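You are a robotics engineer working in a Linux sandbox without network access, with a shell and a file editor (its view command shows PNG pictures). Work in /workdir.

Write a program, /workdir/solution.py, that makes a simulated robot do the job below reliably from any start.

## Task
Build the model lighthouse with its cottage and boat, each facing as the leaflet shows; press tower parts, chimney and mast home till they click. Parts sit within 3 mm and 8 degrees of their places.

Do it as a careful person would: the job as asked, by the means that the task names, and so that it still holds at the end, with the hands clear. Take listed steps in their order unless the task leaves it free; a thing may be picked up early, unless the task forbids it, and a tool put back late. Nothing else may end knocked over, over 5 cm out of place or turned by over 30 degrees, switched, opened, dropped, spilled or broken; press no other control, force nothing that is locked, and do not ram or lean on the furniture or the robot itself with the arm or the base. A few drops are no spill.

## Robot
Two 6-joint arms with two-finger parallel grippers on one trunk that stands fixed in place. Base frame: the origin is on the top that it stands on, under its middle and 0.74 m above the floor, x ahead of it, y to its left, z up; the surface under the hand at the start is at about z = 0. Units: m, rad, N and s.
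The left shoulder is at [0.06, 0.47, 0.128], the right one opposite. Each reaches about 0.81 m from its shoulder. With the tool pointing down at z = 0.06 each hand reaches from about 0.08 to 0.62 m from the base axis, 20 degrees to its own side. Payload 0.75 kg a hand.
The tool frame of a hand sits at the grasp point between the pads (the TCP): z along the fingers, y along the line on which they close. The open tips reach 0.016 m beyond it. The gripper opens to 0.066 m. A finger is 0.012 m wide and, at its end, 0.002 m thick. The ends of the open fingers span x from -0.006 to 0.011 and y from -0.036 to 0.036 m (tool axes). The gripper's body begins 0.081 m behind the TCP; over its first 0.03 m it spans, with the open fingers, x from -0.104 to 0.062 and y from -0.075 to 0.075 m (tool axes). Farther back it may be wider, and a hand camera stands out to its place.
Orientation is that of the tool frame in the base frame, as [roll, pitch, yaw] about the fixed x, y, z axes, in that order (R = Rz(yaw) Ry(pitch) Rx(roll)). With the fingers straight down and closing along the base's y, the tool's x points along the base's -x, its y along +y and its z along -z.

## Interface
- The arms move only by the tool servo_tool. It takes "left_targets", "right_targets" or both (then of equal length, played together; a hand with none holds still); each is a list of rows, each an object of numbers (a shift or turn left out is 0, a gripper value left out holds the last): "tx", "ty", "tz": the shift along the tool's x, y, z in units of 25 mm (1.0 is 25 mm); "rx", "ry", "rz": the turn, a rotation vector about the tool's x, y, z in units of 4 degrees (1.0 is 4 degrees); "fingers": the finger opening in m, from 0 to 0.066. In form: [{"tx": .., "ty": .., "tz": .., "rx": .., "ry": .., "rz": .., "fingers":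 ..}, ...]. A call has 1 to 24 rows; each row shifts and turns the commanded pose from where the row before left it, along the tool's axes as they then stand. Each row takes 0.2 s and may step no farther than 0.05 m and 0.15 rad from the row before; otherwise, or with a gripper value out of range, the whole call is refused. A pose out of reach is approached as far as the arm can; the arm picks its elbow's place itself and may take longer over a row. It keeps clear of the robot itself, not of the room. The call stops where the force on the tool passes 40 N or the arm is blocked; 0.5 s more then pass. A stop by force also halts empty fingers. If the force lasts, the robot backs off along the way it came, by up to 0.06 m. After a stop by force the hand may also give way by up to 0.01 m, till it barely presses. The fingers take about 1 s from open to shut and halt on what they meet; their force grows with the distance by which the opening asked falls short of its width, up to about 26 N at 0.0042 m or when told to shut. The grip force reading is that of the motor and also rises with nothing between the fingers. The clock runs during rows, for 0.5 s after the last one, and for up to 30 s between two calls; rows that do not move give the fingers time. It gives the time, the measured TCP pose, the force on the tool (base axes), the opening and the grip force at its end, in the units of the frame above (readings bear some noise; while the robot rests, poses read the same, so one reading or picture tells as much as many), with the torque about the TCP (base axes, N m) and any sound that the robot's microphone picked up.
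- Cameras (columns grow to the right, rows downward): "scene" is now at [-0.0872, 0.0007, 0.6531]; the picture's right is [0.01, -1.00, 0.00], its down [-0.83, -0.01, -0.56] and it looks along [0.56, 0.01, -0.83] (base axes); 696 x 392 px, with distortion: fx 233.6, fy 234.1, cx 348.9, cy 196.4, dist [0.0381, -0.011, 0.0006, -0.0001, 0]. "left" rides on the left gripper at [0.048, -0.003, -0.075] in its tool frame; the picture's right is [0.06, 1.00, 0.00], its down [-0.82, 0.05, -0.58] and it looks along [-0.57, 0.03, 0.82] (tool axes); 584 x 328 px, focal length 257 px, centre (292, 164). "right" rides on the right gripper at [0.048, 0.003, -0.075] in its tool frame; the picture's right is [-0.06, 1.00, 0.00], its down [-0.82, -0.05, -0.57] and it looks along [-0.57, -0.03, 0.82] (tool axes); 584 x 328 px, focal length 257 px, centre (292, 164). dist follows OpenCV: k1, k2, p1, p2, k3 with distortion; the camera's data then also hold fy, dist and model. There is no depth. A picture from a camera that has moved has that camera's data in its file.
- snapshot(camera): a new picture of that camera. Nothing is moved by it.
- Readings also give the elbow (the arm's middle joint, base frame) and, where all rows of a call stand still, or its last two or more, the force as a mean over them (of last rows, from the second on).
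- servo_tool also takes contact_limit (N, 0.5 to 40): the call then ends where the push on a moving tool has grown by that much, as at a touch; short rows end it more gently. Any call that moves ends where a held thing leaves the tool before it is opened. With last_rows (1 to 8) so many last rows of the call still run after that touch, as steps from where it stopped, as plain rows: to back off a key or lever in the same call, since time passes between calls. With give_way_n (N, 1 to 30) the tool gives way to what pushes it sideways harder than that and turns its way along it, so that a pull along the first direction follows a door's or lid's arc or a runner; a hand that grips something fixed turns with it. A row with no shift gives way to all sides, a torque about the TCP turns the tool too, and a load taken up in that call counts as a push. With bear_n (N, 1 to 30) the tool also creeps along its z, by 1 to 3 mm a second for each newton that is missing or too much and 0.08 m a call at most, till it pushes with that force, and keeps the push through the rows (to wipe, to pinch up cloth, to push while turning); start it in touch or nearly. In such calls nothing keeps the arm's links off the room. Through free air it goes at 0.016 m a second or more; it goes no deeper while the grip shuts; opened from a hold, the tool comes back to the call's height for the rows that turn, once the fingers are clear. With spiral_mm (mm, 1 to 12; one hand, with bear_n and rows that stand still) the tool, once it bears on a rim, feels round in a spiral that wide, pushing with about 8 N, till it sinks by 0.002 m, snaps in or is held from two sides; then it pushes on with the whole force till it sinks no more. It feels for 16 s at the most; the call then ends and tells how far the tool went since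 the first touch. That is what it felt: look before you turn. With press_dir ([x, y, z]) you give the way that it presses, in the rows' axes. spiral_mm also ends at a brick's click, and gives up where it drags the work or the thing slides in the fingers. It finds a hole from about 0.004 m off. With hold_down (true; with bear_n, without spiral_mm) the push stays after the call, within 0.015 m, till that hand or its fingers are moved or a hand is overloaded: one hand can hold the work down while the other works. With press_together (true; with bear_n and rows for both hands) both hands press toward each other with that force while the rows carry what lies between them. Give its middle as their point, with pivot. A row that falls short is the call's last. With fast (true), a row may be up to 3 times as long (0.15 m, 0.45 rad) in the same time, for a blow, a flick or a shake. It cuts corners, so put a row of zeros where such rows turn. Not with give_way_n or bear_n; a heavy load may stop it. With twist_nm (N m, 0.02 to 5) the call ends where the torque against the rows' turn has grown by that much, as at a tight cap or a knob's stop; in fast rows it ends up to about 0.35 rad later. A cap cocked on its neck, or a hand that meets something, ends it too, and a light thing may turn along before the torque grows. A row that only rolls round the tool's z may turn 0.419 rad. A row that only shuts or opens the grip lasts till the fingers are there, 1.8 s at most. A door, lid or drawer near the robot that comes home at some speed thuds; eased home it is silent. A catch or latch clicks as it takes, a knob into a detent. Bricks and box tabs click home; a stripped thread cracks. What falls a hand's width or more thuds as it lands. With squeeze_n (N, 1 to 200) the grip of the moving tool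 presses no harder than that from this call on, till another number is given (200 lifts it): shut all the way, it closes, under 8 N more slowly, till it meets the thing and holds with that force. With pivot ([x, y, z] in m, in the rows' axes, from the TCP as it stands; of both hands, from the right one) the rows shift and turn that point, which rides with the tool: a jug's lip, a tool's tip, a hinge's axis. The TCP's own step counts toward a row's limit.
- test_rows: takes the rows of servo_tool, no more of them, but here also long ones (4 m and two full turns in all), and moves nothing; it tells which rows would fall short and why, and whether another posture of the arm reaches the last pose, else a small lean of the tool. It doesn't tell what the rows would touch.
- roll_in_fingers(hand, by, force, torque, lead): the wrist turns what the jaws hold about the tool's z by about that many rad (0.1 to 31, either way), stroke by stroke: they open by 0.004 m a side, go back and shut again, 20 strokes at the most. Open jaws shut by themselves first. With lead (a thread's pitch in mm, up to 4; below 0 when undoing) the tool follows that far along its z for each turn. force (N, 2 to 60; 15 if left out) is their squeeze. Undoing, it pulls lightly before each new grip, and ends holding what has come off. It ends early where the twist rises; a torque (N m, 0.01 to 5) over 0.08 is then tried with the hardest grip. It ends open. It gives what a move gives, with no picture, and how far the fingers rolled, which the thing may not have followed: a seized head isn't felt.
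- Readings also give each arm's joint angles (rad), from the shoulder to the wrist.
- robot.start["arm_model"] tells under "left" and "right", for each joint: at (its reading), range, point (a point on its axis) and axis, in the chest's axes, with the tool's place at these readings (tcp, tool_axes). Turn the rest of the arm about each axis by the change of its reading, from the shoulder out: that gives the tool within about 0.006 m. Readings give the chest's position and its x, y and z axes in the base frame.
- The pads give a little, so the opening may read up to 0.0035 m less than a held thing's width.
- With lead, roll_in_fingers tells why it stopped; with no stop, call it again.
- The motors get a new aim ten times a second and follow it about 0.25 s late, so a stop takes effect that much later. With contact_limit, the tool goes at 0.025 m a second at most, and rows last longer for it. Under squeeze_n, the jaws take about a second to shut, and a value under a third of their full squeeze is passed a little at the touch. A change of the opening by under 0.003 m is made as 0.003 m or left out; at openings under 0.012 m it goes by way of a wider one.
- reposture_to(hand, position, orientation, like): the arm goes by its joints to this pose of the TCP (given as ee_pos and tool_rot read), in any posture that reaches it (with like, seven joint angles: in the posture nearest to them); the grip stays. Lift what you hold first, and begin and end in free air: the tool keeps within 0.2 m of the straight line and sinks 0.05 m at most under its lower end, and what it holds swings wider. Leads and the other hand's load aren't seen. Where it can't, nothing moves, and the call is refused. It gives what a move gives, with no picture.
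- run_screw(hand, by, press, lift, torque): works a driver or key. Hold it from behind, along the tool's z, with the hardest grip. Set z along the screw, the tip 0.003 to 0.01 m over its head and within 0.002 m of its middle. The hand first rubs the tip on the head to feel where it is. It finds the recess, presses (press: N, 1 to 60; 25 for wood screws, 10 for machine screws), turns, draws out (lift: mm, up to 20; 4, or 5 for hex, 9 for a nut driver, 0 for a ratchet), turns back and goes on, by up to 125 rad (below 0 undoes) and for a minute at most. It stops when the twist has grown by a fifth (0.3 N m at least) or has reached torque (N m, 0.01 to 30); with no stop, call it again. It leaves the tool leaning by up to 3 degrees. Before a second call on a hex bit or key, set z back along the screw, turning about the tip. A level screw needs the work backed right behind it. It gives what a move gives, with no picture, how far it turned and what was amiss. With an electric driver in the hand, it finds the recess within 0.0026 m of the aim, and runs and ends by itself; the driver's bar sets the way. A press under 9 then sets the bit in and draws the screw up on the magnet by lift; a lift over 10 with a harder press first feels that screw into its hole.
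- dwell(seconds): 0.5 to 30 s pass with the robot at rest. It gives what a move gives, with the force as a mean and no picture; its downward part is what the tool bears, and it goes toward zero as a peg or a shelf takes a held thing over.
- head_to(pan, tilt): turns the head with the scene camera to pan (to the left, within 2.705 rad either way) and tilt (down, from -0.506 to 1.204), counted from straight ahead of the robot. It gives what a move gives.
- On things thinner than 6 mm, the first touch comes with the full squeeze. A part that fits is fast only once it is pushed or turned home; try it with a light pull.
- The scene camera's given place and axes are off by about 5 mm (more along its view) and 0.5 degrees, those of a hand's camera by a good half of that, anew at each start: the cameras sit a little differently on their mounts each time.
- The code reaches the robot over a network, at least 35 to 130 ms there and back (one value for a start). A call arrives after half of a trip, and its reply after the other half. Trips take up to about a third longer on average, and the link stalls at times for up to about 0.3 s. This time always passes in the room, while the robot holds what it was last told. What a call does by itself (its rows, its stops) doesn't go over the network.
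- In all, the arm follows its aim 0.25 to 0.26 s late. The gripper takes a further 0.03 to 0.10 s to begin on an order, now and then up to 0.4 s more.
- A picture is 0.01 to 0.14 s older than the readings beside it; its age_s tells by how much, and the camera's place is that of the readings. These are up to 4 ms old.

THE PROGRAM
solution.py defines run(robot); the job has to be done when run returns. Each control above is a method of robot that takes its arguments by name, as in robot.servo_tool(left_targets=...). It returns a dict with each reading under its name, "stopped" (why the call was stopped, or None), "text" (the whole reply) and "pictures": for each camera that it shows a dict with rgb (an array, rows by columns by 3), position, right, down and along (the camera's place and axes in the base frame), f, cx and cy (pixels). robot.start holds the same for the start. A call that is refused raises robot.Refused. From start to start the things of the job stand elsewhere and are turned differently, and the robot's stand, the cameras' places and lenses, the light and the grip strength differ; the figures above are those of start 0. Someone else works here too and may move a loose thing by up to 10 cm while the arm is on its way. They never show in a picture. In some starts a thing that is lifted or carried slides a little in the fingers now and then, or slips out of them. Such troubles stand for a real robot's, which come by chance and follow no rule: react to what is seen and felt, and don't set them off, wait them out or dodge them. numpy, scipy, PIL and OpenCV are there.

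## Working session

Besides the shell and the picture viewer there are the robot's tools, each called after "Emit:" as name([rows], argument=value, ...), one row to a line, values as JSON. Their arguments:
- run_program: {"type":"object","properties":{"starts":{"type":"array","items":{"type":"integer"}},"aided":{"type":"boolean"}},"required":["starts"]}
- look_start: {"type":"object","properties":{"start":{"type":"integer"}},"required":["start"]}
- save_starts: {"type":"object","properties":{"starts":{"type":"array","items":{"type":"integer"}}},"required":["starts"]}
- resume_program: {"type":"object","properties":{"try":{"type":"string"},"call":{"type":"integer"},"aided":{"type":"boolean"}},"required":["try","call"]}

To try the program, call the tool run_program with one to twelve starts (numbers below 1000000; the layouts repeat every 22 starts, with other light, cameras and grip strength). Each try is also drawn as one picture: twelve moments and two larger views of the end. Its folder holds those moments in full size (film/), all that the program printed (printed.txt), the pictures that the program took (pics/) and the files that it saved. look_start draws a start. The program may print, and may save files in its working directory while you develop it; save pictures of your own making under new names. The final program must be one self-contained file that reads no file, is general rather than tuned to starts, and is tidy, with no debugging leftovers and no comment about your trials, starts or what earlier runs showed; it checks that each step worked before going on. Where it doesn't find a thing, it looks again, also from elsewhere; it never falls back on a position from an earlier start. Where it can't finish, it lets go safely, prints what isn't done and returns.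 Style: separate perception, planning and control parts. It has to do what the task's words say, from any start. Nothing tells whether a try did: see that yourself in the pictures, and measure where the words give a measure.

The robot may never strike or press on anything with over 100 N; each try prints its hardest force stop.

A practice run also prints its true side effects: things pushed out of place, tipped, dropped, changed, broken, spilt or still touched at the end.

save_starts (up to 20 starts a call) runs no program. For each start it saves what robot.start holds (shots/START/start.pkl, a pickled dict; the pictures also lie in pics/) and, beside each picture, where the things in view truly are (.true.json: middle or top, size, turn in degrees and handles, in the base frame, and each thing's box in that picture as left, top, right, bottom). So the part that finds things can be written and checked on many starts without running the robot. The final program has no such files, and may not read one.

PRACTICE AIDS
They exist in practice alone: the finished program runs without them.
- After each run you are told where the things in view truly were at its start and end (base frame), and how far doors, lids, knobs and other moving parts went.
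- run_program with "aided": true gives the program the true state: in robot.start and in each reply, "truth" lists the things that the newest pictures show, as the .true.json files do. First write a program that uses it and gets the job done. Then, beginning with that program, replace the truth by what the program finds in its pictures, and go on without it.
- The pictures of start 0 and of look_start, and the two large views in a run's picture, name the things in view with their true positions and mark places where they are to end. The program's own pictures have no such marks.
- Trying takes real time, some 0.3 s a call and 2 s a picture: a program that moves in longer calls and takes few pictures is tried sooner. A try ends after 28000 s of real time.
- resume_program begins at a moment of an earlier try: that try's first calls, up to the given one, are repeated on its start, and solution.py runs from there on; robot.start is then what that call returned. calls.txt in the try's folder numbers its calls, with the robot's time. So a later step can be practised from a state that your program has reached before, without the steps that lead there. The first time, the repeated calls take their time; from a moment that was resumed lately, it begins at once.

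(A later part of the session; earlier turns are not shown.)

```bash
cd /workdir && cat src/50_belief.py src/55_world.py
```

```text
# ======================================================================================
# Perception: the joint estimate of arms, cameras and things
# ======================================================================================

class Belief:
    """A Kalman filter over small corrections to everything that is only roughly known."""

    def __init__(self):
        self.covariance = np.zeros((0, 0))
        self.owners = []

    def enrol(self, owner, covariance):
        """Gives an owner its slots in the state."""
        start = len(self.covariance)
        self.covariance = np.pad(self.covariance, (0, len(covariance)))
        self.owners.append(owner)
        owner.slots = slice(start, start + len(covariance))
        self.reset(owner.slots, covariance)

    def reset(self, slots, covariance):
        self.covariance[slots] = self.covariance[:, slots] = 0
        self.covariance[slots, slots] = covariance

    def locate(self, node):
        """The pose of a node in the base frame, and how it depends on the state."""
        pose, own = node.local()
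        matrix = np.zeros((6, len(self.covariance)))
        matrix[:, node.slots] = own
        if node.parent is None:
            return pose, matrix
        above, inherited = self.locate(node.parent)
        axes = above[:3, :3]
        return above @ pose, lever(axes @ pose[:3, 3]) @ inherited + np.kron(np.eye(2), axes) @ matrix

    def relative(self, node, other):
        """The pose of a node, and how its place relative to another depends on the state."""
        pose, matrix = self.locate(node)
        if other is not None:
            base, base_matrix = self.locate(other)
            matrix = matrix - lever(pose[:3, 3] - base[:3, 3]) @ base_matrix
        return pose, matrix

    def doubt(self, node, other=None):
        matrix = self.relative(node, other)[1]
        return matrix @ self.covariance @ matrix.T

    def absorb(self, matrix, prior, step, information):
        """Takes in a fit that moved a relative pose with this prior by step."""
        gain = np.linalg.solve(prior, matrix @ self.covariance).T
        shrink = prior - np.linalg.inv(np.linalg.inv(prior) + information)
        self.covariance = self.covariance - gain @ shrink @ gain.T
        self.covariance = (self.covariance + self.covariance.T) / 2
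        change = gain @ step
        for owner in self.owners:
            owner.correct(change[owner.slots])

    def measure(self, node, other, pose, information):
        """Takes in that a node has this pose, judged from the other node, in the ways that the information covers."""
        now, matrix = self.relative(node, other)
        prior = matrix @ self.covariance @ matrix.T + spread(0.02 * MM, 0.01 * DEG)
        step = np.linalg.solve(np.linalg.inv(prior) + information, information @ difference(pose, now))
        self.absorb(matrix, prior, step, information)

    def attach(self, node, parent, noise):
        """Hangs a node on another parent where it stands, adding noise given in the base frame."""
        pose, matrix = self.relative(node, parent)
        above = np.eye(4) if parent is None else self.locate(parent)[0]
        back = np.kron(np.eye(2), above[:3, :3].T)
        change = np.eye(len(self.covariance))
        change[node.slots] = back @ matrix
        self.covariance = change @ self.covariance @ change.T
        self.covariance[node.slots, node.slots] += back @ noise @ back.T
        node.parent, node.pose = parent, inverse(above) @ pose


class Node:
    """A rigid frame with a pose in its parent's frame, or in the base frame."""

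    def __init__(self, belief, pose, covariance, parent=None):
        self.pose, self.parent = pose, parent
        belief.enrol(self, covariance)

    def local(self):
        return self.pose, np.eye(6)

    def correct(self, change):
        self.pose = nudge(self.pose, change)

    def placed(self):
        return self.local()[0] if self.parent is None else self.parent.placed() @ self.pose


class Thing(Node):
    def __init__(self, belief, name, kind, pose, covariance):
        super().__init__(belief, pose, covariance)
        self.name, self.kind, self.lost, self.examined = name, kind, False, False


class Tool(Node):
    """Where an arm's tool truly is: its readings corrected by joint offsets, a shifted and tilted base,
    and a small local error that fades as the arm moves on."""

    PRIOR = np.diag(np.r_[np.array([1.5, 1.2, 1.5, 4.5, 3, 3]) * DEG, [7 * MM] * 3, [0.5 * DEG] * 2] ** 2)
    LOCAL = spread(0.6 * MM, 0.15 * DEG)

    def __init__(self, belief, side, joints):
        self.belief, self.side, self.joints, self.parent = belief, side, joints, None
        self.errors = np.zeros(17)
        belief.enrol(self, np.pad(self.PRIOR, (0, 6)) + np.pad(self.LOCAL, (11, 0)))

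    def correct(self, change):
        self.errors = self.errors + change

    def base(self):
        return nudge(frame(SHOULDER[self.side]), np.r_[self.errors[6:11], 0]) @ frame(-SHOULDER[self.side])

    def links_at(self, joints):
        base = self.base()
        upper, fore, tool = (base @ link for link in links(self.side, joints + self.errors[:6]))
        return upper, fore, frame(tool[..., :3, 3] + self.errors[11:14], cv2.Rodrigues(self.errors[14:])[0] @ tool[..., :3, :3])

    def at(self, joints):
        return self.links_at(joints)[2]

    def joints_for(self, pose):
        """The joint readings at which the tool truly has this pose."""
        pose = frame(pose[..., :3, 3] - self.errors[11:14], cv2.Rodrigues(-self.errors[14:])[0] @ pose[..., :3, :3])
        return backward(self.side, inverse(self.base()) @ pose) - self.errors[:6]

    def local(self):
        pose = self.at(self.joints)
        return pose, np.c_[jacobian(self.side, self.joints + self.errors[:6]),
                           lever(pose[:3, 3] - SHOULDER[self.side])[:, :5], np.eye(6)]

    def note(self, joints):
        """Takes a new reading."""
        kept = np.exp(-norm((joints - self.joints) * (1, 1, 1, 0.4, 0.6, 0.3)) / 0.4)
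        slots, covariance = slice(self.slots.stop - 6, self.slots.stop), self.belief.covariance
        self.joints = joints
        self.errors[11:] *= kept
        covariance[slots] *= kept
        covariance[:, slots] *= kept
        covariance[slots, slots] += (1 - kept ** 2) * self.LOCAL
# ======================================================================================
# Perception: the world
# ======================================================================================

def reading(reply, side):
    return frame(reply[side + "_ee_pos"], Rotation.from_euler("xyz", reply[side + "_tool_rot"]).as_matrix())


def joints_in(reply, side):
    """The joint angles; the pose is read more finely than the joints are."""
    coarse, fine = np.delete(reply[side + "_joint angles"], 2), backward(side, reading(reply, side))
    return fine if np.abs(fine - coarse).max() < 0.03 else coarse


@dataclass(eq=False)
class Shot:
    """A hand camera's picture with the state of its arm."""
    view: View
    side: str
    joints: np.ndarray
    qualities: dict = field(default_factory=dict)

    def sight(self, target):
        return unit(target - self.view.pose[:3, 3])


class Ground:
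    """A map of the table: how far each place is from its edge, and from clutter that lies on it."""

    CELL, CLUTTER_TOP = 0.005, 0.15

    def __init__(self):
        self.low = WORKSPACE[0] - WORKSPACE[1] - 0.2
        self.shape = np.rint(2 * (WORKSPACE[1] + 0.2) / self.CELL).astype(int)
        self.inland, self.room = np.ones(self.shape), np.ones(self.shape)

    def survey(self, view, things, middle):
        """Maps the table that has these things on it and reaches to the middle."""
        places = np.pad(np.moveaxis(np.indices(self.shape), 0, -1) * self.CELL + self.low, ((0, 0), (0, 0), (0, 1)))
        pixels = view.pixels(places)
        seen = view.lookup(view.usable, pixels)
        known = seen & view.lookup(view.cover([apply(thing.placed(), thing.kind.mesh.hull) for thing in things], 2), pixels)
        tones = view.lookup(view.tones(), pixels) - PALETTE["table"][:3]
        bare = opened(seen & (norm(tones / (0.12, 0.16, 1)) < 1), 3)
        regions = cv2.connectedComponents((bare | known).astype("u1"))[1]
        low = view.lookup(view.cover([apply(thing.placed(), thing.kind.mesh.hull) for thing in things if thing.kind.mesh.high[2] < 0.02]), pixels)
        cells = np.argwhere((regions == regions[self.cells(middle[None])]) & (bare | low))
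        table = cv2.fillConvexPoly(np.zeros(self.shape, "u1"), cv2.convexHull(cells[:, ::-1].astype("i4")), 1)
        self.inland = cv2.distanceTransform(table, cv2.DIST_L2, 5) * self.CELL
        own = (np.min([norm(places - SHOULDER[side]) for side in SIDES], 0) < 0.24) | (places[..., 0] < 0.15)
        clutter = opened((self.inland > 0) & seen & ~bare & ~known & ~own, 13)
        self.room = np.minimum(cv2.distanceTransform((~clutter).astype("u1"), cv2.DIST_L2, 5) * self.CELL, 1)

    def cells(self, points):
        return tuple(np.clip(np.rint((points[:, :2] - self.low) / self.CELL).astype(int), 0, self.shape - 1).T)

    def distance(self, points):
        """How far points are from the table and the clutter on it."""
        return np.minimum(points[:, 2], np.hypot(self.room[self.cells(points)], np.maximum(points[:, 2] - self.CLUTTER_TOP, 0)))

    def firm(self, points, margin):
        return self.inland[self.cells(points)] > margin


def opened(mask, width):
    """The parts of a mask that are at least so many cells wide."""
    return cv2.morphologyEx(mask.astype("u1"), cv2.MORPH_OPEN, cv2.getStructuringElement(cv2.MORPH_ELLIPSE, (width, width))) > 0


class World:
    """What is known about the things on the table, the arms and their cameras."""

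    def __init__(self, start):
        self.belief, self.things, self.ground = Belief(), {}, Ground()
        self.tools = {side: Tool(self.belief, side, joints_in(start, side)) for side in SIDES}
        self.openings = {side: start[side + "_opening"] for side in SIDES}
        self.mounts = {side: inverse(reading(start, side)) @ View(start["pictures"][side]).pose for side in SIDES}
        self.cameras = {side: Node(self.belief, self.mounts[side], MOUNT_DOUBT, self.tools[side]) for side in SIDES}

    def put(self, name, kind, pose, covariance, beside=None):
        """Enters a thing, or gives a known one a fresh place. The covariance may be relative to another node."""
        if name not in self.things:
            self.things[name] = Thing(self.belief, name, kind, pose, covariance)
        thing = self.things[name]
        thing.pose, thing.parent, thing.lost = pose if beside is None else inverse(beside.placed()) @ pose, beside, False
        self.belief.reset(thing.slots, np.zeros((6, 6)))
        self.belief.attach(thing, None, covariance)
        return thing

    def loosen(self, thing, noise):
        """Allows for a thing having shifted by so much (base frame)."""
        self.belief.attach(thing, thing.parent, noise)

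    def present(self):
        return [thing for thing in self.things.values() if not thing.lost]

    def knows(self, name):
        return name in self.things and not self.things[name].lost

    def held(self, side):
        return [thing for thing in self.present() if thing.parent is self.tools[side]]

    def near(self, place, reach):
        """The things within reach of a place, nearest first."""
        distances = {thing: norm(apply(thing.placed(), thing.kind.mesh.middle) - place) - thing.kind.mesh.radius for thing in self.present()}
        return sorted((thing for thing in distances if distances[thing] < reach), key=distances.get)

    def seat(self, kind):
        """Where a piece belongs."""
        return self.things[kind.on].placed() @ frame(np.array(kind.seat) * MM)

    def floor(self, points):
        """The height of the table or tray under points."""
        heights = np.zeros(len(points))
        for thing in self.present():
            if thing.kind.name == "tray":
                inside = np.abs(apply(inverse(thing.placed()), points)[:, :2]) < thing.kind.mesh.high[:2]
                heights[inside.all(1)] = TRAY_FLOOR * MM
        return heights

    def bodies(self, without=None):
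        return [(thing.kind.mesh, thing.placed()) for thing in self.present() if thing is not without]

    def take(self, picture, side):
        """Makes a shot of a hand camera's picture, with the fingers masked."""
        view, tool = View(picture), self.tools[side]
        joints = backward(side, view.pose @ inverse(self.mounts[side]))
        if np.abs(joints - tool.joints).max() < 0.05:
            tool.note(joints)
        view.pose = self.cameras[side].placed()
        view.usable &= ~view.cover([apply(tool.placed(), cloud) for cloud in finger_hulls(self.openings[side])], 2)
        return Shot(view, side, tool.joints)

    def views(self, shots):
        """The views of shots, placed by what is now known about the arms."""
        for shot in shots:
            shot.view.pose = self.tools[shot.side].at(shot.joints) @ self.cameras[shot.side].pose
        return [shot.view for shot in shots]

    def match(self, view, camera, thing, slack=0):
        """Fits a thing in a view. Gives None if it is out of sight."""
        pose, matrix = self.belief.relative(thing, camera)
        bodies = [(thing.kind.mesh, pose)] + self.bodies(thing)
        outline = view.outline(bodies)
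        if outline is None or len(outline.points) * outline.gap < 30 or outline.share < 0.2:
            return None
        prior = matrix @ self.belief.covariance @ matrix.T + view.bias(thing.kind.mesh, pose, outline) + slack
        fit = register(view, bodies, prior, outline)
        if fit is None:
            return None
        colours = colour_match(view, [(thing.kind.mesh, fit.pose)] + bodies[1:])
        found = Match(matrix, prior, difference(fit.pose, pose), fit.information, fit.quality * min(colours / 0.45, 1))
        if surprise(found.step, prior) > 30:
            found.quality = 0.0
        return found

    def sight(self, shot, thing, slack=None):
        """Fits a thing in a shot and learns from it; slack is how far it may have been shifted since it was last seen.

        Gives the quality of the fit, or None if the thing is out of sight.
        """
        view, camera = shot.view, self.cameras[shot.side]
        view.pose = camera.placed()
        found = self.match(view, camera, thing)
        if found is None:
            return None
        freer = None if slack is None else self.match(view, camera, thing, slack)
        if freer and freer.quality > max(found.quality - 0.03, GOOD_FIT) and surprise(freer.step, found.prior) > 14:
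            self.loosen(thing, slack)
            found = self.match(view, camera, thing) or found
        if found.quality > GOOD_FIT:
            self.belief.absorb(found.matrix, found.prior, found.step, found.information)
            view.pose = camera.placed()
        shot.qualities[thing.name] = found.quality
        return found.quality


@dataclass
class Match:
    matrix: np.ndarray          # how the thing's pose, judged from the camera, depends on the state
    prior: np.ndarray
    step: np.ndarray            # from the expected pose to the one that fits
    information: np.ndarray
    quality: float


def surprise(step, covariance):
    return step @ np.linalg.solve(covariance, step)


MOUNT_DOUBT = spread(1.6 * MM, 0.25 * DEG)
GOOD_FIT = 0.4
```

```bash
cd /workdir && cat src/58_search.py src/60_room.py
```

```text
# ======================================================================================
# Perception: finding things whose place isn't known
# ======================================================================================

@dataclass(eq=False)
class Guess:
    kind: Kind
    pose: np.ndarray
    score: float


def resting_doubt(kind, pose, shift, angle):
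    """The covariance of a pose on level ground."""
    spins = kind.round and abs(pose[2, 2]) > 0.99
    return spread((shift, shift, 0.4 * MM), (0.15 * DEG, 0.15 * DEG, 0.1 * DEG if spins else angle))


def orientations(kind, rest, step):
    """A resting pose turned all round, with the piece's middle over the origin."""
    rest = shifted(rest, -apply(rest, kind.mesh.middle) * (1, 1, 0))
    upright = abs(rest[2, 2]) > 0.99
    angles = [0] if kind.round and upright else np.arange(0, 360 / kind.fold if upright else 360, step)
    return frame(rotation=turn(2, np.array(angles) * DEG)) @ rest


def sampled(view, mask, seen, materials):
    """For points in a camera's frame: how much they look like the materials, and how much that counts."""
    index = np.clip(np.rint(view.project(seen)), 0, view.size - 1).astype(int)
    weight = mask[index[..., 1], index[..., 0]] / np.maximum(norm(seen), 0.2) ** 2
    return view.likeness()[materials, index[..., 1], index[..., 0]], weight


def paint_scores(views, masks, mesh, pose, places):
    """How well the colours agree with a body in this pose, shifted to each of the places."""
    points, normals, paint = mesh.scatter(60)
    points, normals = apply(pose, points), normals @ pose[:3, :3].T
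    total, weight = np.zeros(len(places)), np.full(len(places), 8.0)
    for view, mask in zip(views, masks):
        seen = apply(inverse(view.pose), places)[:, None] + points @ view.pose[:3, :3]
        likeness, shown = sampled(view, mask, seen, paint)
        shown *= np.maximum(-(unit(seen) * (normals @ view.pose[:3, :3])).sum(-1), 0)
        total += (shown * likeness).sum(1)
        weight += shown.sum(1)
    return total / weight


def blob_scores(views, masks, mesh, middles):
    """How much a small body's main colour shows at these points, and how much around them."""
    main = np.bincount(mesh.paint, mesh.areas).argmax()
    ring = turn(2, np.arange(6) * 60 * DEG)[:, 0] * (1.2 * mesh.radius + 3 * MM)
    totals, weights = np.zeros((2, len(middles))), np.ones((2, len(middles)))
    for view, mask in zip(views, masks):
        seen = apply(inverse(view.pose), middles)
        likeness, shown = sampled(view, mask, seen, main)
        totals[0] += likeness * shown
        weights[0] += shown
        some = np.flatnonzero(shown)
        likeness, shown = sampled(view, mask, seen[some, None] + ring, main)
        totals[1, some] += (likeness * shown).sum(1)
        weights[1, some] += shown.sum(1)
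    return totals / weights


def colour_peaks(world, views, masks, kind, poses, allowed, count):
    """The places on the ground where the colours suit a piece best, each with the turns that suit them."""
    mesh, small = kind.mesh, kind.mesh.radius < 0.05
    places = ground_grid(np.clip(mesh.radius / 8, 2.5 * MM, 20 * MM))
    places = places[allowed(places)]
    around = np.zeros(len(places))
    if small:
        places[:, 2] = world.floor(places)
        within, around = blob_scores(views, masks, mesh, places + apply(poses[0], mesh.middle))
        order = np.argsort(around - within)[:1200]
        order = order[within[order] - around[order] > 0.1]
        places, around = places[order], around[order]
    if not len(places):
        return []
    scores, peaks = np.array([paint_scores(views, masks, mesh, pose, places) for pose in poses]) - 0.7 * around, []
    while len(peaks) < count and scores.max() > 0.15:
        near = norm(places - places[scores.max(0).argmax()]) < 0.8 * mesh.radius + 5 * MM
        local = np.where(near, scores, 0)
        best = [index for index in np.argsort(-local.max(1))[:8 if small else None] if local[index].max() > 0.75 * local.max()]
        peaks.append([shifted(poses[index], places[local[index].argmax()]) for index in best])
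        scores[:, near] = 0
    return peaks


def appraise(world, views, kind, poses, slack):
    """Fits a piece from rough poses at one place, and judges it by edges and colours in all views."""
    others, mesh = world.bodies(), kind.mesh
    outlines = [(view, view.outline([(mesh, poses[0])] + others)) for view in views]
    weights = {view: outline.share ** 2 * np.sqrt(len(outline.points) * outline.gap)
               for view, outline in outlines if outline is not None and outline.share > 0.25}
    ranked = sorted(weights, key=weights.get, reverse=True)[:3]
    guesses = [Guess(kind, pose, 0.0) for pose in poses]
    for rank, view in enumerate(ranked):
        for guess in guesses:
            bodies = [(mesh, guess.pose)] + others
            outline = view.outline(bodies)
            doubt = resting_doubt(kind, guess.pose, *((slack, 3 * DEG) if rank else (slack + mesh.radius / 10, 9 * DEG)))
            fit = None if outline is None else register(view, bodies, doubt, outline)
            if fit is not None:
                merit = fit.quality * np.sqrt(colour_match(view, [(mesh, fit.pose)] + others))
                guess.score += merit * weights[view] / sum(weights[view] for view in ranked)
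                guess.pose = guess.pose if rank else fit.pose
        guesses = sorted(guesses, key=lambda guess: -guess.score)[:3]
    return guesses[0]


def guess_places(world, views, kind, resting, allowed, count=3, slack=2 * MM):
    """The best few explanations of the views by a piece in one of these resting poses."""
    known = [apply(thing.placed(), thing.kind.mesh.hull) for thing in world.present() if thing.kind.name != "tray"]
    masks = [view.usable & ~view.cover(known) for view in views]
    return [appraise(world, views, kind, poses, slack) for rest in resting
            for poses in colour_peaks(world, views, masks, kind, orientations(kind, rest, 20), allowed, count)]


def footprint(kind, pose):
    return cv2.convexHull(apply(pose, kind.mesh.hull)[:, :2].astype("f4") / MM)


def clashes(guess, thing):
    """Whether a guess takes up the ground that a known thing stands on."""
    if (guess.kind.name == "tray") != (thing.kind.name == "tray") and min(guess.kind.mesh.radius, thing.kind.mesh.radius) < 0.05:
        return False
    a, b = footprint(guess.kind, guess.pose), footprint(thing.kind, thing.placed())
    return cv2.intersectConvexConvex(a, b)[0] > 0.25 * min(cv2.contourArea(a), cv2.contourArea(b))


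def usual_rests(kind):
    """How a piece is most likely to be found: upright, and one that tips easily also on its side."""
    return rests(kind) if kind.name == "chimney" else rests(kind)[:1]


def identify(world, views, kinds, resting, allowed):
    """Enters the missing pieces that the views show, the clearest first. Gives them with their scores."""
    scores = {}
    for least in (0.55, 0.4):
        missing = [kind for kind in kinds if not world.knows(kind.name)]
        guesses = [guess for kind in missing for guess in guess_places(world, views, kind, resting(kind), allowed, slack=3 * MM)]
        for guess in sorted(guesses, key=lambda guess: -guess.score):
            if guess.score > least and not world.knows(guess.kind.name) and not any(clashes(guess, thing) for thing in world.present()):
                doubt = resting_doubt(guess.kind, guess.pose, 2 * MM, 5 * DEG)
                scores[world.put(guess.kind.name, guess.kind, guess.pose, doubt, world.things["island"])] = guess.score
    return scores


def facings(world, views, thing):
    """The poses in which a piece shows much the same outline, and how well the colours in the views suit each."""
    kind, pose, others = thing.kind, thing.placed(), world.bodies(thing)
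    poses = pose @ frame(rotation=turn(2, np.arange(kind.facings) * 2 * np.pi / kind.facings))
    scores = np.zeros(len(poses))
    for view in views:
        grids = [interior(view, [(kind.mesh, pose)] + others, 500) for pose in poses[[0, len(poses) // 2]]]
        pixels = np.vstack([grid[0] for grid in grids])
        if len(pixels) > 20:
            odds = np.log(np.array([likelihood(view.lookup(view.tones(), pixels), material) for material in range(len(MATERIALS))]) + 3)
            odds[0] = odds[:3].max(0)
            paints = np.array([view.cast([(kind.mesh, pose)], pixels)[2] for pose in poses])
            scores += odds[paints, np.arange(len(pixels))].sum(1) * grids[0][2] / 2
    return poses, scores - scores.max()
# ======================================================================================
# Planning: what is in the way
# ======================================================================================

FAR = 0.04    # wider gaps aren't told apart
LEEWAY = np.array([0.1, 0.07, 0.1, 0.2, 0.08, 0.2])    # plans keep so far from the limits of the joints

# Balls that fill the links of an arm: x, y, z and radius
UPPER_BALLS = np.array([(0, 0, z, 28) for z in (100, 140, 180, 220, 255)] + [(0, 0, 290, 48), (60, 0, 300, 56)]) * MM
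FORE_BALLS = np.array([(0, 0, 55, 45), (0, 0, 105, 34), (0, 0, 150, 34), (0, 0, 200, 38), (0, 0, 250, 38), (0, 0, 300, 42)]) * MM
HAND_BALLS = np.array([(0, 0, -165, 40), (0, 0, -130, 40), (-82, 0, -115, 32), (-50, 0, -122, 30)] + [
    (x, y * side, z, radius) for x, y, z, radius in ((46, 9, -90, 20), (0, 22, -105, 32), (0, 57, -98, 26))
    for side in (1, -1)]) * MM
FINGER_BALLS = np.array([(2.5 + x * side, y, z, radius) for side in (1, -1) for x, y, z, radius in (
    (5, 1, 15, 1), (5, 2, 9, 2.5), (5.5, 3.5, 0, 4), (6, 5.5, -12, 6), (7, 8, -27, 9), (8, 11, -45, 12), (8, 14, -65, 16))]) * MM


def hand_balls(opening):
    finger = FINGER_BALLS + (0, opening / 2, 0, 0)
    return np.vstack([HAND_BALLS, finger, finger * (1, -1, 1, 1)])


@lru_cache
def piece_balls(kind):
    points = kind.mesh.scatter(50)[0]
    return np.c_[points, np.full(len(points), 0.15 * kind.mesh.radius)]


def carried(pose, balls):
    centres = apply(pose, balls[:, :3])
    return np.concatenate([centres, np.broadcast_to(balls[:, 3:], centres.shape[:-1] + (1,))], -1)


def arm_balls(tool, joints, hand):
    """The balls of an arm at these joint readings; hand are those that ride with the tool."""
    return np.concatenate([carried(link, balls) for link, balls in zip(tool.links_at(joints), (UPPER_BALLS, FORE_BALLS, hand))], -2)


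def arm_solids(tool):
    upper, fore, hand = tool.links_at(tool.joints)
    return [block(70, 90, 0, 335, pose=upper), block(84, 100, -45, 340, radius=40, pose=fore),
            block(170, 150, -170, -70, (-20, 0), 40, hand), block(40, 100, -70, 18, pose=hand)]


class Room:
    """Everything that one arm has to keep clear of."""

    def __init__(self, world, without=(), arm=None):
        self.ground, self.groups = world.ground, []
        for thing in world.present():
            if thing not in without:
                self.add([(thing.placed() @ pose, half, radius) for pose, half, radius in thing.kind.solids])
        if arm is not None:
            self.add(arm_solids(world.tools[arm]))

    def add(self, solids):
        middles = np.array([pose[:3, 3] for pose, _, _ in solids])
        extents = np.array([np.abs(pose[:3, :3]) @ half for pose, half, _ in solids])
        self.groups.append(((middles - extents).min(0), (middles + extents).max(0),
                            [(inverse(pose), half, radius) for pose, half, radius in solids]))

    def gaps(self, balls):
        """How far each ball is from the nearest obstacle."""
        points, radii = balls[..., :3].reshape(-1, 3), balls[..., 3].ravel()
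        distances = np.minimum(self.ground.distance(points), FAR + radii)
        lows, highs = points.T - distances, points.T + distances
        for low, high, solids in self.groups:
            near = np.flatnonzero(((highs > low[:, None]) & (lows < high[:, None])).all(0))
            for to_solid, half, radius in solids if len(near) else ():
                outside = np.abs(apply(to_solid, points[near])) - half
                beside = norm(np.maximum(outside[:, :2] + radius, 0)) - radius
                distances[near] = np.minimum(distances[near], np.hypot(np.maximum(beside, 0), np.maximum(outside[:, 2], 0)))
        return (distances - radii).reshape(balls.shape[:-1])


def riding_balls(world, side):
    """The balls of a hand as it is now, and of what it holds."""
    held = [carried(thing.pose, piece_balls(thing.kind)) for thing in world.held(side)]
    return np.vstack([hand_balls(world.openings[side]), *held])


def shortfall(value, wanted, span):
    return (np.maximum(wanted - value, 0) / span) ** 2


def strain(joints):
    """How awkward a posture is; infinite where it is too near the limits."""
    cost = (shortfall(joints[..., 2], 0.95, 0.3) + shortfall(joints[..., 4], 0.65, 0.25) + shortfall(-joints[..., 4], -1.7, 0.3)
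            + 0.15 * joints[..., 3] ** 2 + 0.05 * joints[..., 5] ** 2)
    return np.where(((joints > LOWEST + LEEWAY) & (joints < HIGHEST - LEEWAY)).all(-1), cost, np.inf)


# ======================================================================================
# Planning: paths
# ======================================================================================

TRAVEL = np.array([0.5, 0.5, 0.4, 0.2, 0.2, 0.1])    # about so far the hand moves with each radian of a joint


def between(start, end, step=0.012):
    return np.linspace(start, end, int(np.abs(end - start) @ TRAVEL / step) + 2)


def plan_path(world, side, goal, margin=0.02):
    """Joint angles to go through to reach the goal. The margin is kept except close to both ends."""
    tool, room, hand = world.tools[side], Room(world, world.held(side), OTHER[side]), riding_balls(world, side)
    ends = arm_balls(tool, np.array([tool.joints, goal]), hand)
    end_gaps = room.gaps(ends)

    def free(path):
        balls = arm_balls(tool, path, hand)
        needed = (end_gaps[:, None] + 0.25 * norm(balls[..., :3] - ends[:, None, :, :3])).min(0)
        return (room.gaps(balls) > np.minimum(needed, margin) - 2 * MM).all(1)

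    if free(between(tool.joints, goal)).all():
        return [goal]
    random = np.random.default_rng(0)
    for scatter in (0.5, 1, 2):
        nodes = tool.joints + np.clip(random.uniform(-0.3, 1.3, (150, 1)), 0, 1) * (goal - tool.joints)
        nodes += scatter * random.random((150, 1)) * random.normal((0, -0.6, 0.2, 0, 0, 0), (0.25, 0.4, 0.5, 0.3, 0.4, 0.2), (150, 6))
        nodes = np.vstack([tool.joints, goal, nodes[within_range(nodes) & free(nodes)][:70]])
        lengths, checked = norm((nodes[:, None] - nodes) * TRAVEL) + 0.03, set()
        for _ in range(400):
            total, next_node = dijkstra(lengths, indices=1, return_predecessors=True)
            if np.isinf(total[0]):
                break
            route = [0]
            while route[-1] != 1:
                route.append(next_node[route[-1]])
            for a, b in zip(route, route[1:]):
                if (a, b) not in checked and not free(between(nodes[a], nodes[b])).all():
                    lengths[a, b] = lengths[b, a] = np.inf
                    break
                checked.add((a, b))
            else:
                return list(nodes[route[1:]])
    if margin > 0.008:
        return plan_path(world, side, goal, margin / 2)
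    raise Trouble(f"there is no free path for the {side} arm")


# ======================================================================================
# Planning: viewpoints
# ======================================================================================

CLEAR_RAY = np.array([-0.42, 0, 0.907])    # in the tool frame: along it the hand's camera looks out between open fingertips


def plan_view(world, sides, target, distance, merit, margin=0.025):
    """The arm and the joint angles for a look at a target; merit rates lines of sight. None if there is no way."""
    azimuths, leans = np.meshgrid(np.arange(0, 360, 15) * DEG, np.arange(-40, 56, 7.5) * DEG)
    rotations = np.tile(leaning(azimuths.ravel(), leans.ravel()), (3, 1, 1))
    scales = np.repeat([1, 1.25, 1.6], azimuths.size)
    sights = rotations @ CLEAR_RAY
    eyes = target - sights * (distance * scales)[:, None]
    best = (np.inf, None)
    for side in sides:
        tool, room = world.tools[side], Room(world, world.held(side), OTHER[side] if world.held(OTHER[side]) else None)
        joints = tool.joints_for(frame(eyes - rotations @ world.mounts[side][:3, 3], rotations))
        cost = 0.3 * strain(joints) + 2 * (scales - 1) - merit(sights) + 0.5 * norm((joints - tool.joints) * TRAVEL)
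        fit = np.flatnonzero(np.isfinite(cost))
        if len(fit):
            clear = room.gaps(arm_balls(tool, joints[fit], riding_balls(world, side))).min(1) > margin
            line = np.linspace(eyes[fit], target - sights[fit] * 0.06, 16, axis=1)
            hidden = room.gaps(np.pad(line, ((0, 0), (0, 0), (0, 1)), constant_values=0.008)).min(1) < 0
            cost = np.where(clear, cost[fit] + 3 * hidden, np.inf)
            if cost.min() < best[0]:
                best = (cost.min(), (side, joints[fit[cost.argmin()]]))
    return best[1]
```

```bash
cd /workdir && cat src/64_holds.py src/70_arm.py
```

```text
# ======================================================================================
# Planning: grasps and regrasps
# ======================================================================================

STIFFNESS = np.array([50, 370, 330, 12, 44, 12])    # of the joints, in N m / rad
PAD = np.array([2.5, 0, 16]) * MM                   # the middle of the fingers' ends in the tool frame
TIP_CORNERS = PAD + np.array([(-6, 0, 0), (6, 0, 0)]) * MM
STEEPEST = 62 * DEG
REGRASP = 4                                         # the cost of one more move


@dataclass(eq=False)
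class Hold:
    """A way to grip a piece."""
    tool: np.ndarray        # in the piece's frame
    contact: np.ndarray     # likewise, midway between the pads
    width: float
    exact: bool             # the piece stays as it is when the fingers close
    cost: float


def level_from_above(upward):
    """Whether a tool points down enough and closes level; upward is the vertical in the tool's frame."""
    return (upward[..., 2] < -np.cos(STEEPEST)) & (np.abs(upward[..., 1]) < 0.14)


def hold_at(contact, rotation, bite, resting):
    """The tool's pose with a contact so far behind the fingertips, raised to keep them off the ground in all resting poses."""
    tool = frame(contact - rotation @ (PAD - UP * bite), rotation)
    for rest in resting:
        if level_from_above(rest[2, :3] @ rotation):
            tool = shifted(tool, rest[2, :3] * max(2.2 * MM - apply(rest @ tool, TIP_CORNERS)[:, 2].min(), 0))
    return tool


@lru_cache
def exact_holds(kind):
    resting = [pose for rest in rests(kind) for pose in (spun(kind, rest) if abs(rest[2, 2]) < 0.97 else [rest])]
    return [Hold(hold_at(np.array(contact) * MM, rotation, bite * MM, resting), np.array(contact) * MM, width * MM, True, cost)
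            for cost, grips in ((0, kind.grips), (2.5, kind.spare_grips)) for azimuth, width, contact, bite in grips
            for rotation in leaning(azimuth * DEG, np.arange(-180, 180, 5) * DEG)]


def pinches(kind, pose):
    """Rough holds from all round, in the middle and at the near end, good enough to shift a piece on the ground."""
    pose, middle = spun(kind, pose)[0], np.array(kind.grips[0][2]) * MM
    rest, hull = shifted(pose, -UP * apply(pose, kind.mesh.hull)[:, 2].min()), kind.mesh.hull - middle
    holds = []
    for azimuth in np.arange(0, 360, 10) * DEG:
        ahead, across = turn(2, azimuth).T[:2] @ pose[:3, :3]
        width, near = 2 * np.abs(hull @ across).max(), (hull @ ahead).min() + 0.015
        for shift in ([0, near] if near < -0.005 else [0]) if width < WIDE_OPEN - 0.006 else []:
            contact = middle + shift * ahead
            holds += [Hold(hold_at(contact, rotation, 3 * MM, [rest]), contact, width, False, 1.5 - 60 * shift)
                      for rotation in pose[:3, :3].T @ leaning(azimuth, np.array([0, 20, 35, 42, 47, 50, 53, 56]) * DEG)]
    return holds


def opening_for(width, fitting=False):
    return min(width + (0.009 if fitting else 0.016), WIDE_OPEN)


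def approach(kind, tool, fitting):
    """The shifts from a tool's pose at a piece to the station just over it, and to the one clear of it."""
    back = -tool[..., :3, 2]
    over = UP * ((kind.rise + 14) if fitting else 20) * MM
    return over, over + (0.04 * back if fitting else 0.025 * back + 0.03 * UP)


def yielding(side, joints, force):
    """How far the joints give under a force that the fingertips exert."""
    matrix = jacobian(side, joints)
    torque = np.cross(forward(side, joints)[..., :3, :3] @ (PAD / 2), force)
    return ((matrix[..., :3, :] * force[:, None]).sum(-2) + (matrix[..., 3:, :] * torque[..., None]).sum(-2)) / STIFFNESS


def spun(kind, pose):
    """The poses of a piece that differ from this one only by its symmetry, as far as they suit a level grip."""
    if not kind.round:
        return pose @ frame(rotation=turn(2, np.arange(kind.fold) * 2 * np.pi / kind.fold))
    if abs(pose[2, 2]) > 0.97:
        return pose @ frame(rotation=turn(2, np.arange(0, 360, 10) * DEG))
    return pose @ frame(rotation=turn(2, np.arctan2(pose[2, 1], pose[2, 0]) + np.array([0, np.pi])))


@dataclass
class Move:
    """One arm takes a piece from where it is and puts it elsewhere."""
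    thing: Thing
    side: str
    hold: Hold
    source: np.ndarray      # the poses of the piece; a round one is turned about its axis to suit the hold
    target: np.ndarray
    final: bool             # the target is its seat


class Station:
    """A place where a piece can stand, with the cost of holding it there by each arm and hold."""

    def __init__(self, world, thing, holds, pose, fitting=False):
        self.world, self.thing, self.holds, self.fitting, self.checked = world, thing, holds, fitting, False
        self.poses = spun(thing.kind, pose)
        held, exact = np.array([hold.tool for hold in holds]), np.array([hold.exact for hold in holds])
        as_it_lies = (self.poses[:, 2, :3] @ spun(thing.kind, thing.placed())[0, 2, :3] > 0.99) & (not fitting)
        self.hold, self.spin = np.nonzero(level_from_above(self.poses[:, 2, :3] @ held[:, :3, :3]) & (exact[:, None] | as_it_lies))
        self.tools = self.poses[self.spin] @ held[self.hold]
        self.shifts = [0 * UP, *approach(thing.kind, self.tools, fitting)]
        self.joints = {side: np.array([world.tools[side].joints_for(shifted(self.tools, shift)) for shift in self.shifts])
                       for side in SIDES}
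        self.costs = {side: self.posture_costs(side) + np.array([hold.cost for hold in holds])[self.hold] for side in SIDES}

    def posture_costs(self, side):
        joints = self.joints[side]
        lean = np.arctan2(-self.tools[:, 2, 0], -self.tools[:, 2, 2])
        cost = strain(joints).max(0) + np.where(np.ptp(joints, axis=0).max(1) < 0.9, 0, np.inf)
        cost += ((lean - 22 * DEG) / ((30 if self.fitting else 50) * DEG)) ** 2
        if self.fitting and self.thing.kind.clicks:
            cost += (norm(yielding(side, joints[0], -20 * UP)) / 0.1) ** 2
        return np.where(np.isfinite(cost), cost, np.inf)

    def check(self):
        """Adds the cost of coming close to other things."""
        room, widths = Room(self.world, without=[self.thing]), np.array([hold.width for hold in self.holds])[self.hold].round(3)
        for side in SIDES:
            for width in np.unique(widths[np.isfinite(self.costs[side])]):
                some = np.flatnonzero(np.isfinite(self.costs[side]) & (widths == width))
                joints = self.joints[side][:, some]
                hand = np.vstack([hand_balls(opening_for(width, self.fitting)), hand_balls(width)[len(HAND_BALLS):]])
                balls = arm_balls(self.world.tools[side], np.r_[joints, [joints[1:].mean(0)]], hand)
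                gaps = room.gaps(balls).min(0)
                wanted = 3 * MM + 0.35 * balls[0, ..., 3]
                load = room.gaps(carried(shifted(self.poses[self.spin[some]], self.shifts[2][some]), piece_balls(self.thing.kind))).min(1)
                self.costs[side][some] += np.where((gaps.min(1) > 0) & (load > 0), shortfall(gaps, wanted, wanted).sum(1)
                                                   + shortfall(load, 0.015, 0.015), np.inf)
        self.checked = True

    def table(self):
        """The least cost for each arm and hold."""
        table = np.full((2, len(self.holds)), np.inf)
        for row, side in zip(table, SIDES):
            np.minimum.at(row, self.hold, self.costs[side])
        return table.ravel()

    def pose_for(self, side, hold):
        return self.poses[self.spin[np.where(self.hold == hold, self.costs[side], np.inf).argmin()]]


def free_spots(world, thing, count=14):
    """Level places on the table and the trays, spread over the arms' reach, where a piece can be put with room around it."""
    places, radius = ground_grid(0.01), thing.kind.mesh.radius
    reaches = np.array([norm((places - SHOULDER[side])[:, :2]) for side in SIDES])
    keep = world.ground.firm(places, radius + 0.04) & (reaches.min(0) > 0.33) & (reaches.min(0) < 0.7)
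    places, shared = places[keep], reaches.max(0)[keep] < 0.72
    places[:, 2] = world.floor(places)
    room = Room(world, without=[thing])
    ring = np.c_[turn(2, np.arange(12) * 30 * DEG)[:, 0] * (radius + 0.008), np.full(12, MM)]
    even = room.gaps(carried(frame(places + 0.008 * UP), np.r_[ring, ring * (0.5, 0.5, 1, 1)])).min(1) > 0.006
    even &= np.ptp(world.floor((places[:, None] + ring[:, :3]).reshape(-1, 3)).reshape(len(places), -1), axis=1) == 0
    places, shared = places[even], shared[even]
    space = room.gaps(carried(frame(places + 0.03 * UP), ring * (1.5, 1.5, 1, 0))).mean(1)
    spots, apart = [], np.full(len(places), 0.15)
    while len(spots) < count and len(places) and apart.max() > 0.02:
        spots.append(places[(apart * (1 + shared) * space ** 2).argmax()])
        apart = np.minimum(apart, norm(places - spots[-1]))
    return spots


def spare_stations(world, thing, holds, resting, suitable=lambda spot: True):
    return [Station(world, thing, holds, shifted(pose, spot)) for spot in filter(suitable, free_spots(world, thing))
            for rest in resting for pose in orientations(thing.kind, rest, 30)]


def nearest_rest(kind, pose):
    """The resting pose that has the same side down as this pose."""
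    return max(rests(kind), key=lambda rest: -abs(rest[2, 2] - pose[2, 2]) if kind.round else rest[2, :3] @ pose[2, :3])


def first_move(source, ways, goals, penalties=0):
    """The cost and the first move of the cheapest chain from the source, maybe by way of other stations, to one of the goals."""
    stations = [source, *ways, *goals]
    tables = np.array([station.table() for station in stations]) + penalties
    while True:
        to_go = np.where(np.arange(len(stations)) > len(ways), 0, np.inf)
        for _ in range(4):
            to_go = np.minimum(to_go, REGRASP + (tables + (tables + to_go[:, None]).min(0)).min(1))
        if np.isinf(to_go[0]):
            return np.inf, None
        holds, chain, onward = [], [0], (tables + to_go[:, None]).min(0)
        while to_go[chain[-1]]:
            holds.append((tables[chain[-1]] + onward).argmin())
            chain.append((tables[:, holds[-1]] + to_go).argmin())
        unchecked = [index for index in chain if not stations[index].checked]
        if not unchecked:
            side, hold = divmod(holds[0], len(source.holds))
            side, target = SIDES[side], stations[chain[1]]
            return to_go[0], Move(source.thing, side, source.holds[hold], source.pose_for(side, hold),
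                                  target.pose_for(side, hold), target.fitting)
        for index in unchecked:
            stations[index].check()
            tables[index] = stations[index].table() + penalties


def shunned(holds, failed):
    """Extra costs for the holds that are like those of moves that have failed."""
    axes = np.array([hold.tool[:3, 2] for hold in holds])
    costs = np.zeros((len(SIDES), len(holds)))
    for move in failed:
        costs[SIDES.index(move.side)] += 1.5 * (axes @ move.hold.tool[:3, 2] > 0.99)
    return costs.ravel()


def move_to_seat(world, thing, failed):
    """The next move that brings a piece toward its seat: straight there, or to another place if no one hold does well."""
    kind, pose, seat = thing.kind, thing.placed(), world.seat(thing.kind)
    holds = exact_holds(kind)
    cost, move = first_move(Station(world, thing, holds, pose), [], [Station(world, thing, holds, seat, True)], shunned(holds, failed))
    if cost < 2 * REGRASP + 3:
        return move
    holds, upright = holds + pinches(kind, pose), rests(kind)[0]
    ways = spare_stations(world, thing, holds, [upright] if pose[2, 2] > 0.9 else [upright, nearest_rest(kind, pose)])
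    return first_move(Station(world, thing, holds, pose), ways, [Station(world, thing, holds, seat, True)], shunned(holds, failed))[1]


def move_aside(world, thing, place):
    """A move that takes a piece well away from a place."""
    holds = exact_holds(thing.kind)
    goals = spare_stations(world, thing, holds, [nearest_rest(thing.kind, thing.placed())], lambda spot: norm(spot - place) > 0.24)
    return first_move(Station(world, thing, holds, thing.placed()), [], goals)[1]


def plan_move(world, thing, failed=()):
    """The next move for a piece; if it can't be reached, one that takes a loose piece out of the way."""
    move, place = move_to_seat(world, thing, failed), thing.placed()[:3, 3]
    for other in world.near(place, 0.22):
        if move is None and other is not thing and other.kind.on and other.parent is None:
            other.lost = True
            helps = move_to_seat(world, thing, failed) is not None
            other.lost = False
            move = move_aside(world, other, place) if helps else None
    if move is None:
        raise Trouble(f"no arm can bring the {thing.name} to its place")
    return move


def plan_put_down(world, side, thing, hold):
    """A move that sets a piece down just as the fingers now have it."""
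    holds = [Hold(inverse(thing.pose), hold.contact, hold.width, True, 0)]
    for resting in (rests(thing.kind)[:1], rests(thing.kind)[1:]):
        stations = spare_stations(world, thing, holds, resting)
        for station in stations:
            station.check()
        best = min(stations, key=lambda station: station.costs[side].min(initial=np.inf), default=None)
        if best and np.isfinite(best.costs[side].min(initial=np.inf)):
            return Move(thing, side, holds[0], thing.placed(), best.pose_for(side, 0), False)
    raise Trouble(f"there is no place to put the {thing.name} down")
# ======================================================================================
# Control: one arm
# ======================================================================================

ROW_SHIFT, ROW_TURN = 0.025, 4 * DEG
LAG_RISING = np.array([3, -8, 0, 8, 7, 8]) * 0.001    # by so much the command leads a joint whose angle grows
LAG_FALLING = np.array([-3, -31, -12, -8, -7, -8]) * 0.001
SHOULDER_SLACK = (-0.024, -0.009)    # a shoulder whose command leads it by anything between these stays put


class Arm:
    """Moves one soft arm, keeping track of the pose that it has been told to take."""

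    def __init__(self, robot, world, side):
        self.robot, self.world, self.side, self.tool = robot, world, side, world.tools[side]
        self.command, self.synced = reading(robot.start, side), False
        self.aim = self.tool.joints    # where the joints are meant to be
        self.reply, self.clicks = robot.start, 0

    def digest(self, reply):
        for side in SIDES:
            self.world.tools[side].note(joints_in(reply, side))
            self.world.openings[side] = reply[side + "_opening"]
        self.reply = reply
        self.clicks += reply.get("heard", "").count("snap")
        if reply["stopped"]:
            self.command, self.synced, self.aim = reading(reply, self.side), False, self.tool.joints
            raise Trouble(reply["stopped"])

    def send(self, commands, fingers=None):
        """Plays commanded joint angles as rows."""
        poses = forward(self.side, np.array(commands))
        for first in range(0, len(poses), 24):
            rows, last = [], self.command
            for pose in poses[first:first + 24]:
                step = difference(inverse(last) @ pose, np.eye(4)) / np.repeat([ROW_SHIFT, ROW_TURN], 3)
                rows.append(dict(zip(("tx", "ty", "tz", "rx", "ry", "rz"), step.tolist())))
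                last = pose
            if fingers is not None:
                rows[0]["fingers"] = float(np.clip(fingers, 0, WIDE_OPEN))
            reply = self.robot.servo_tool(**{self.side + "_targets": rows})
            self.command = last
            self.digest(reply)

    def sync(self, command):
        """Sets the command outright by the robot's own joint move, as rows only ever add to it."""
        pose = forward(self.side, command)
        try:
            reply = self.robot.reposture_to(hand=self.side, position=pose[:3, 3].tolist(), like=np.insert(command, 2, 0).tolist(),
                                            orientation=Rotation.from_matrix(pose[:3, :3]).as_euler("xyz").tolist())
        except self.robot.Refused:
            return
        self.command, self.synced = pose, True
        self.digest(reply)

    def commanded(self):
        joints = backward(self.side, self.command)
        return joints if np.abs(joints - self.tool.joints).max() < 0.6 else self.tool.joints

    def sweep(self, start, end, pace, eased=False):
        """Commands along the straight line between two sets of joint angles, at most a pace apart."""
        if not np.isfinite(end).all():
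            raise Trouble(f"the {self.side} arm can't reach so far")
        count = 1
        while True:
            shares = np.linspace(0, 1, count + 1)
            line = start + (end - start) * (shares - eased * np.sin(2 * np.pi * shares) / 9)[:, None]
            poses = forward(self.side, line)
            steps = np.array([difference(after, before) for before, after in zip(poses, poses[1:])])
            excess = max(norm(steps[:, :3]).max() / pace, norm(steps[:, 3:]).max() / min(6 * pace, 0.14))
            if excess <= 1:
                return list(line[1:])
            count = max(count + 1, int(count * excess))

    def follow(self, path, pace=0.04):
        """Moves through sets of joint angles, leading each joint by what its friction will hold back."""
        commands, start = [self.commanded()], self.tool.joints
        for end in path:
            lag = np.where(np.abs(end - start) < 0.002, commands[-1] - start, np.where(end > start, LAG_RISING, LAG_FALLING))
            commands += self.sweep(commands[-1], start + lag, 0.03)
            commands += self.sweep(start + lag, end + lag, pace, eased=True)
            start = end
        self.aim = start
        self.send(commands[1:])

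    def travel(self, goal):
        """Goes to these joint angles round whatever is in the way."""
        if not np.isfinite(goal).all():
            raise Trouble(f"the {self.side} arm can't reach so far")
        self.follow(plan_path(self.world, self.side, goal))
        self.sync(self.commanded())

    def creep(self, aim, upright=True):
        """A short step that also makes up for most of the error left by the last; its upright part may be left alone."""
        error, now = self.aim - self.tool.joints, self.commanded()
        if not upright:
            matrix = jacobian(self.side, self.tool.joints)
            error = error - np.linalg.solve(matrix, np.r_[UP, 0, 0, 0]) * (matrix[2] @ error)
        command = now + aim - self.aim + 0.6 * error
        way = aim[1] - self.tool.joints[1]
        if abs(way) > 0.003:
            command[1] = max(command[1], aim[1] + SHOULDER_SLACK[1]) if way > 0 else min(command[1], aim[1] + SHOULDER_SLACK[0])
        self.aim = aim
        self.command_to(command)

    def command_to(self, command):
        self.send(self.sweep(self.commanded(), command, 0.005))

    def relax(self):
        """Stops pushing, and stays where it is."""
        self.aim = self.tool.joints
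        self.command_to(self.aim + (LAG_RISING + LAG_FALLING) / 2)

    def force(self):
        return norm(np.array(self.reply[self.side + "_contact_force"]))

    def error(self):
        """How far the fingertips are from where they are meant to be."""
        return apply(self.tool.placed(), PAD / 2) - apply(self.tool.at(self.aim), PAD / 2)

    def grip(self, opening):
        self.send([self.commanded()] * 2, fingers=opening)

    def shoot(self):
        return self.world.take(self.robot.snapshot(camera=self.side)["pictures"][self.side], self.side)
```

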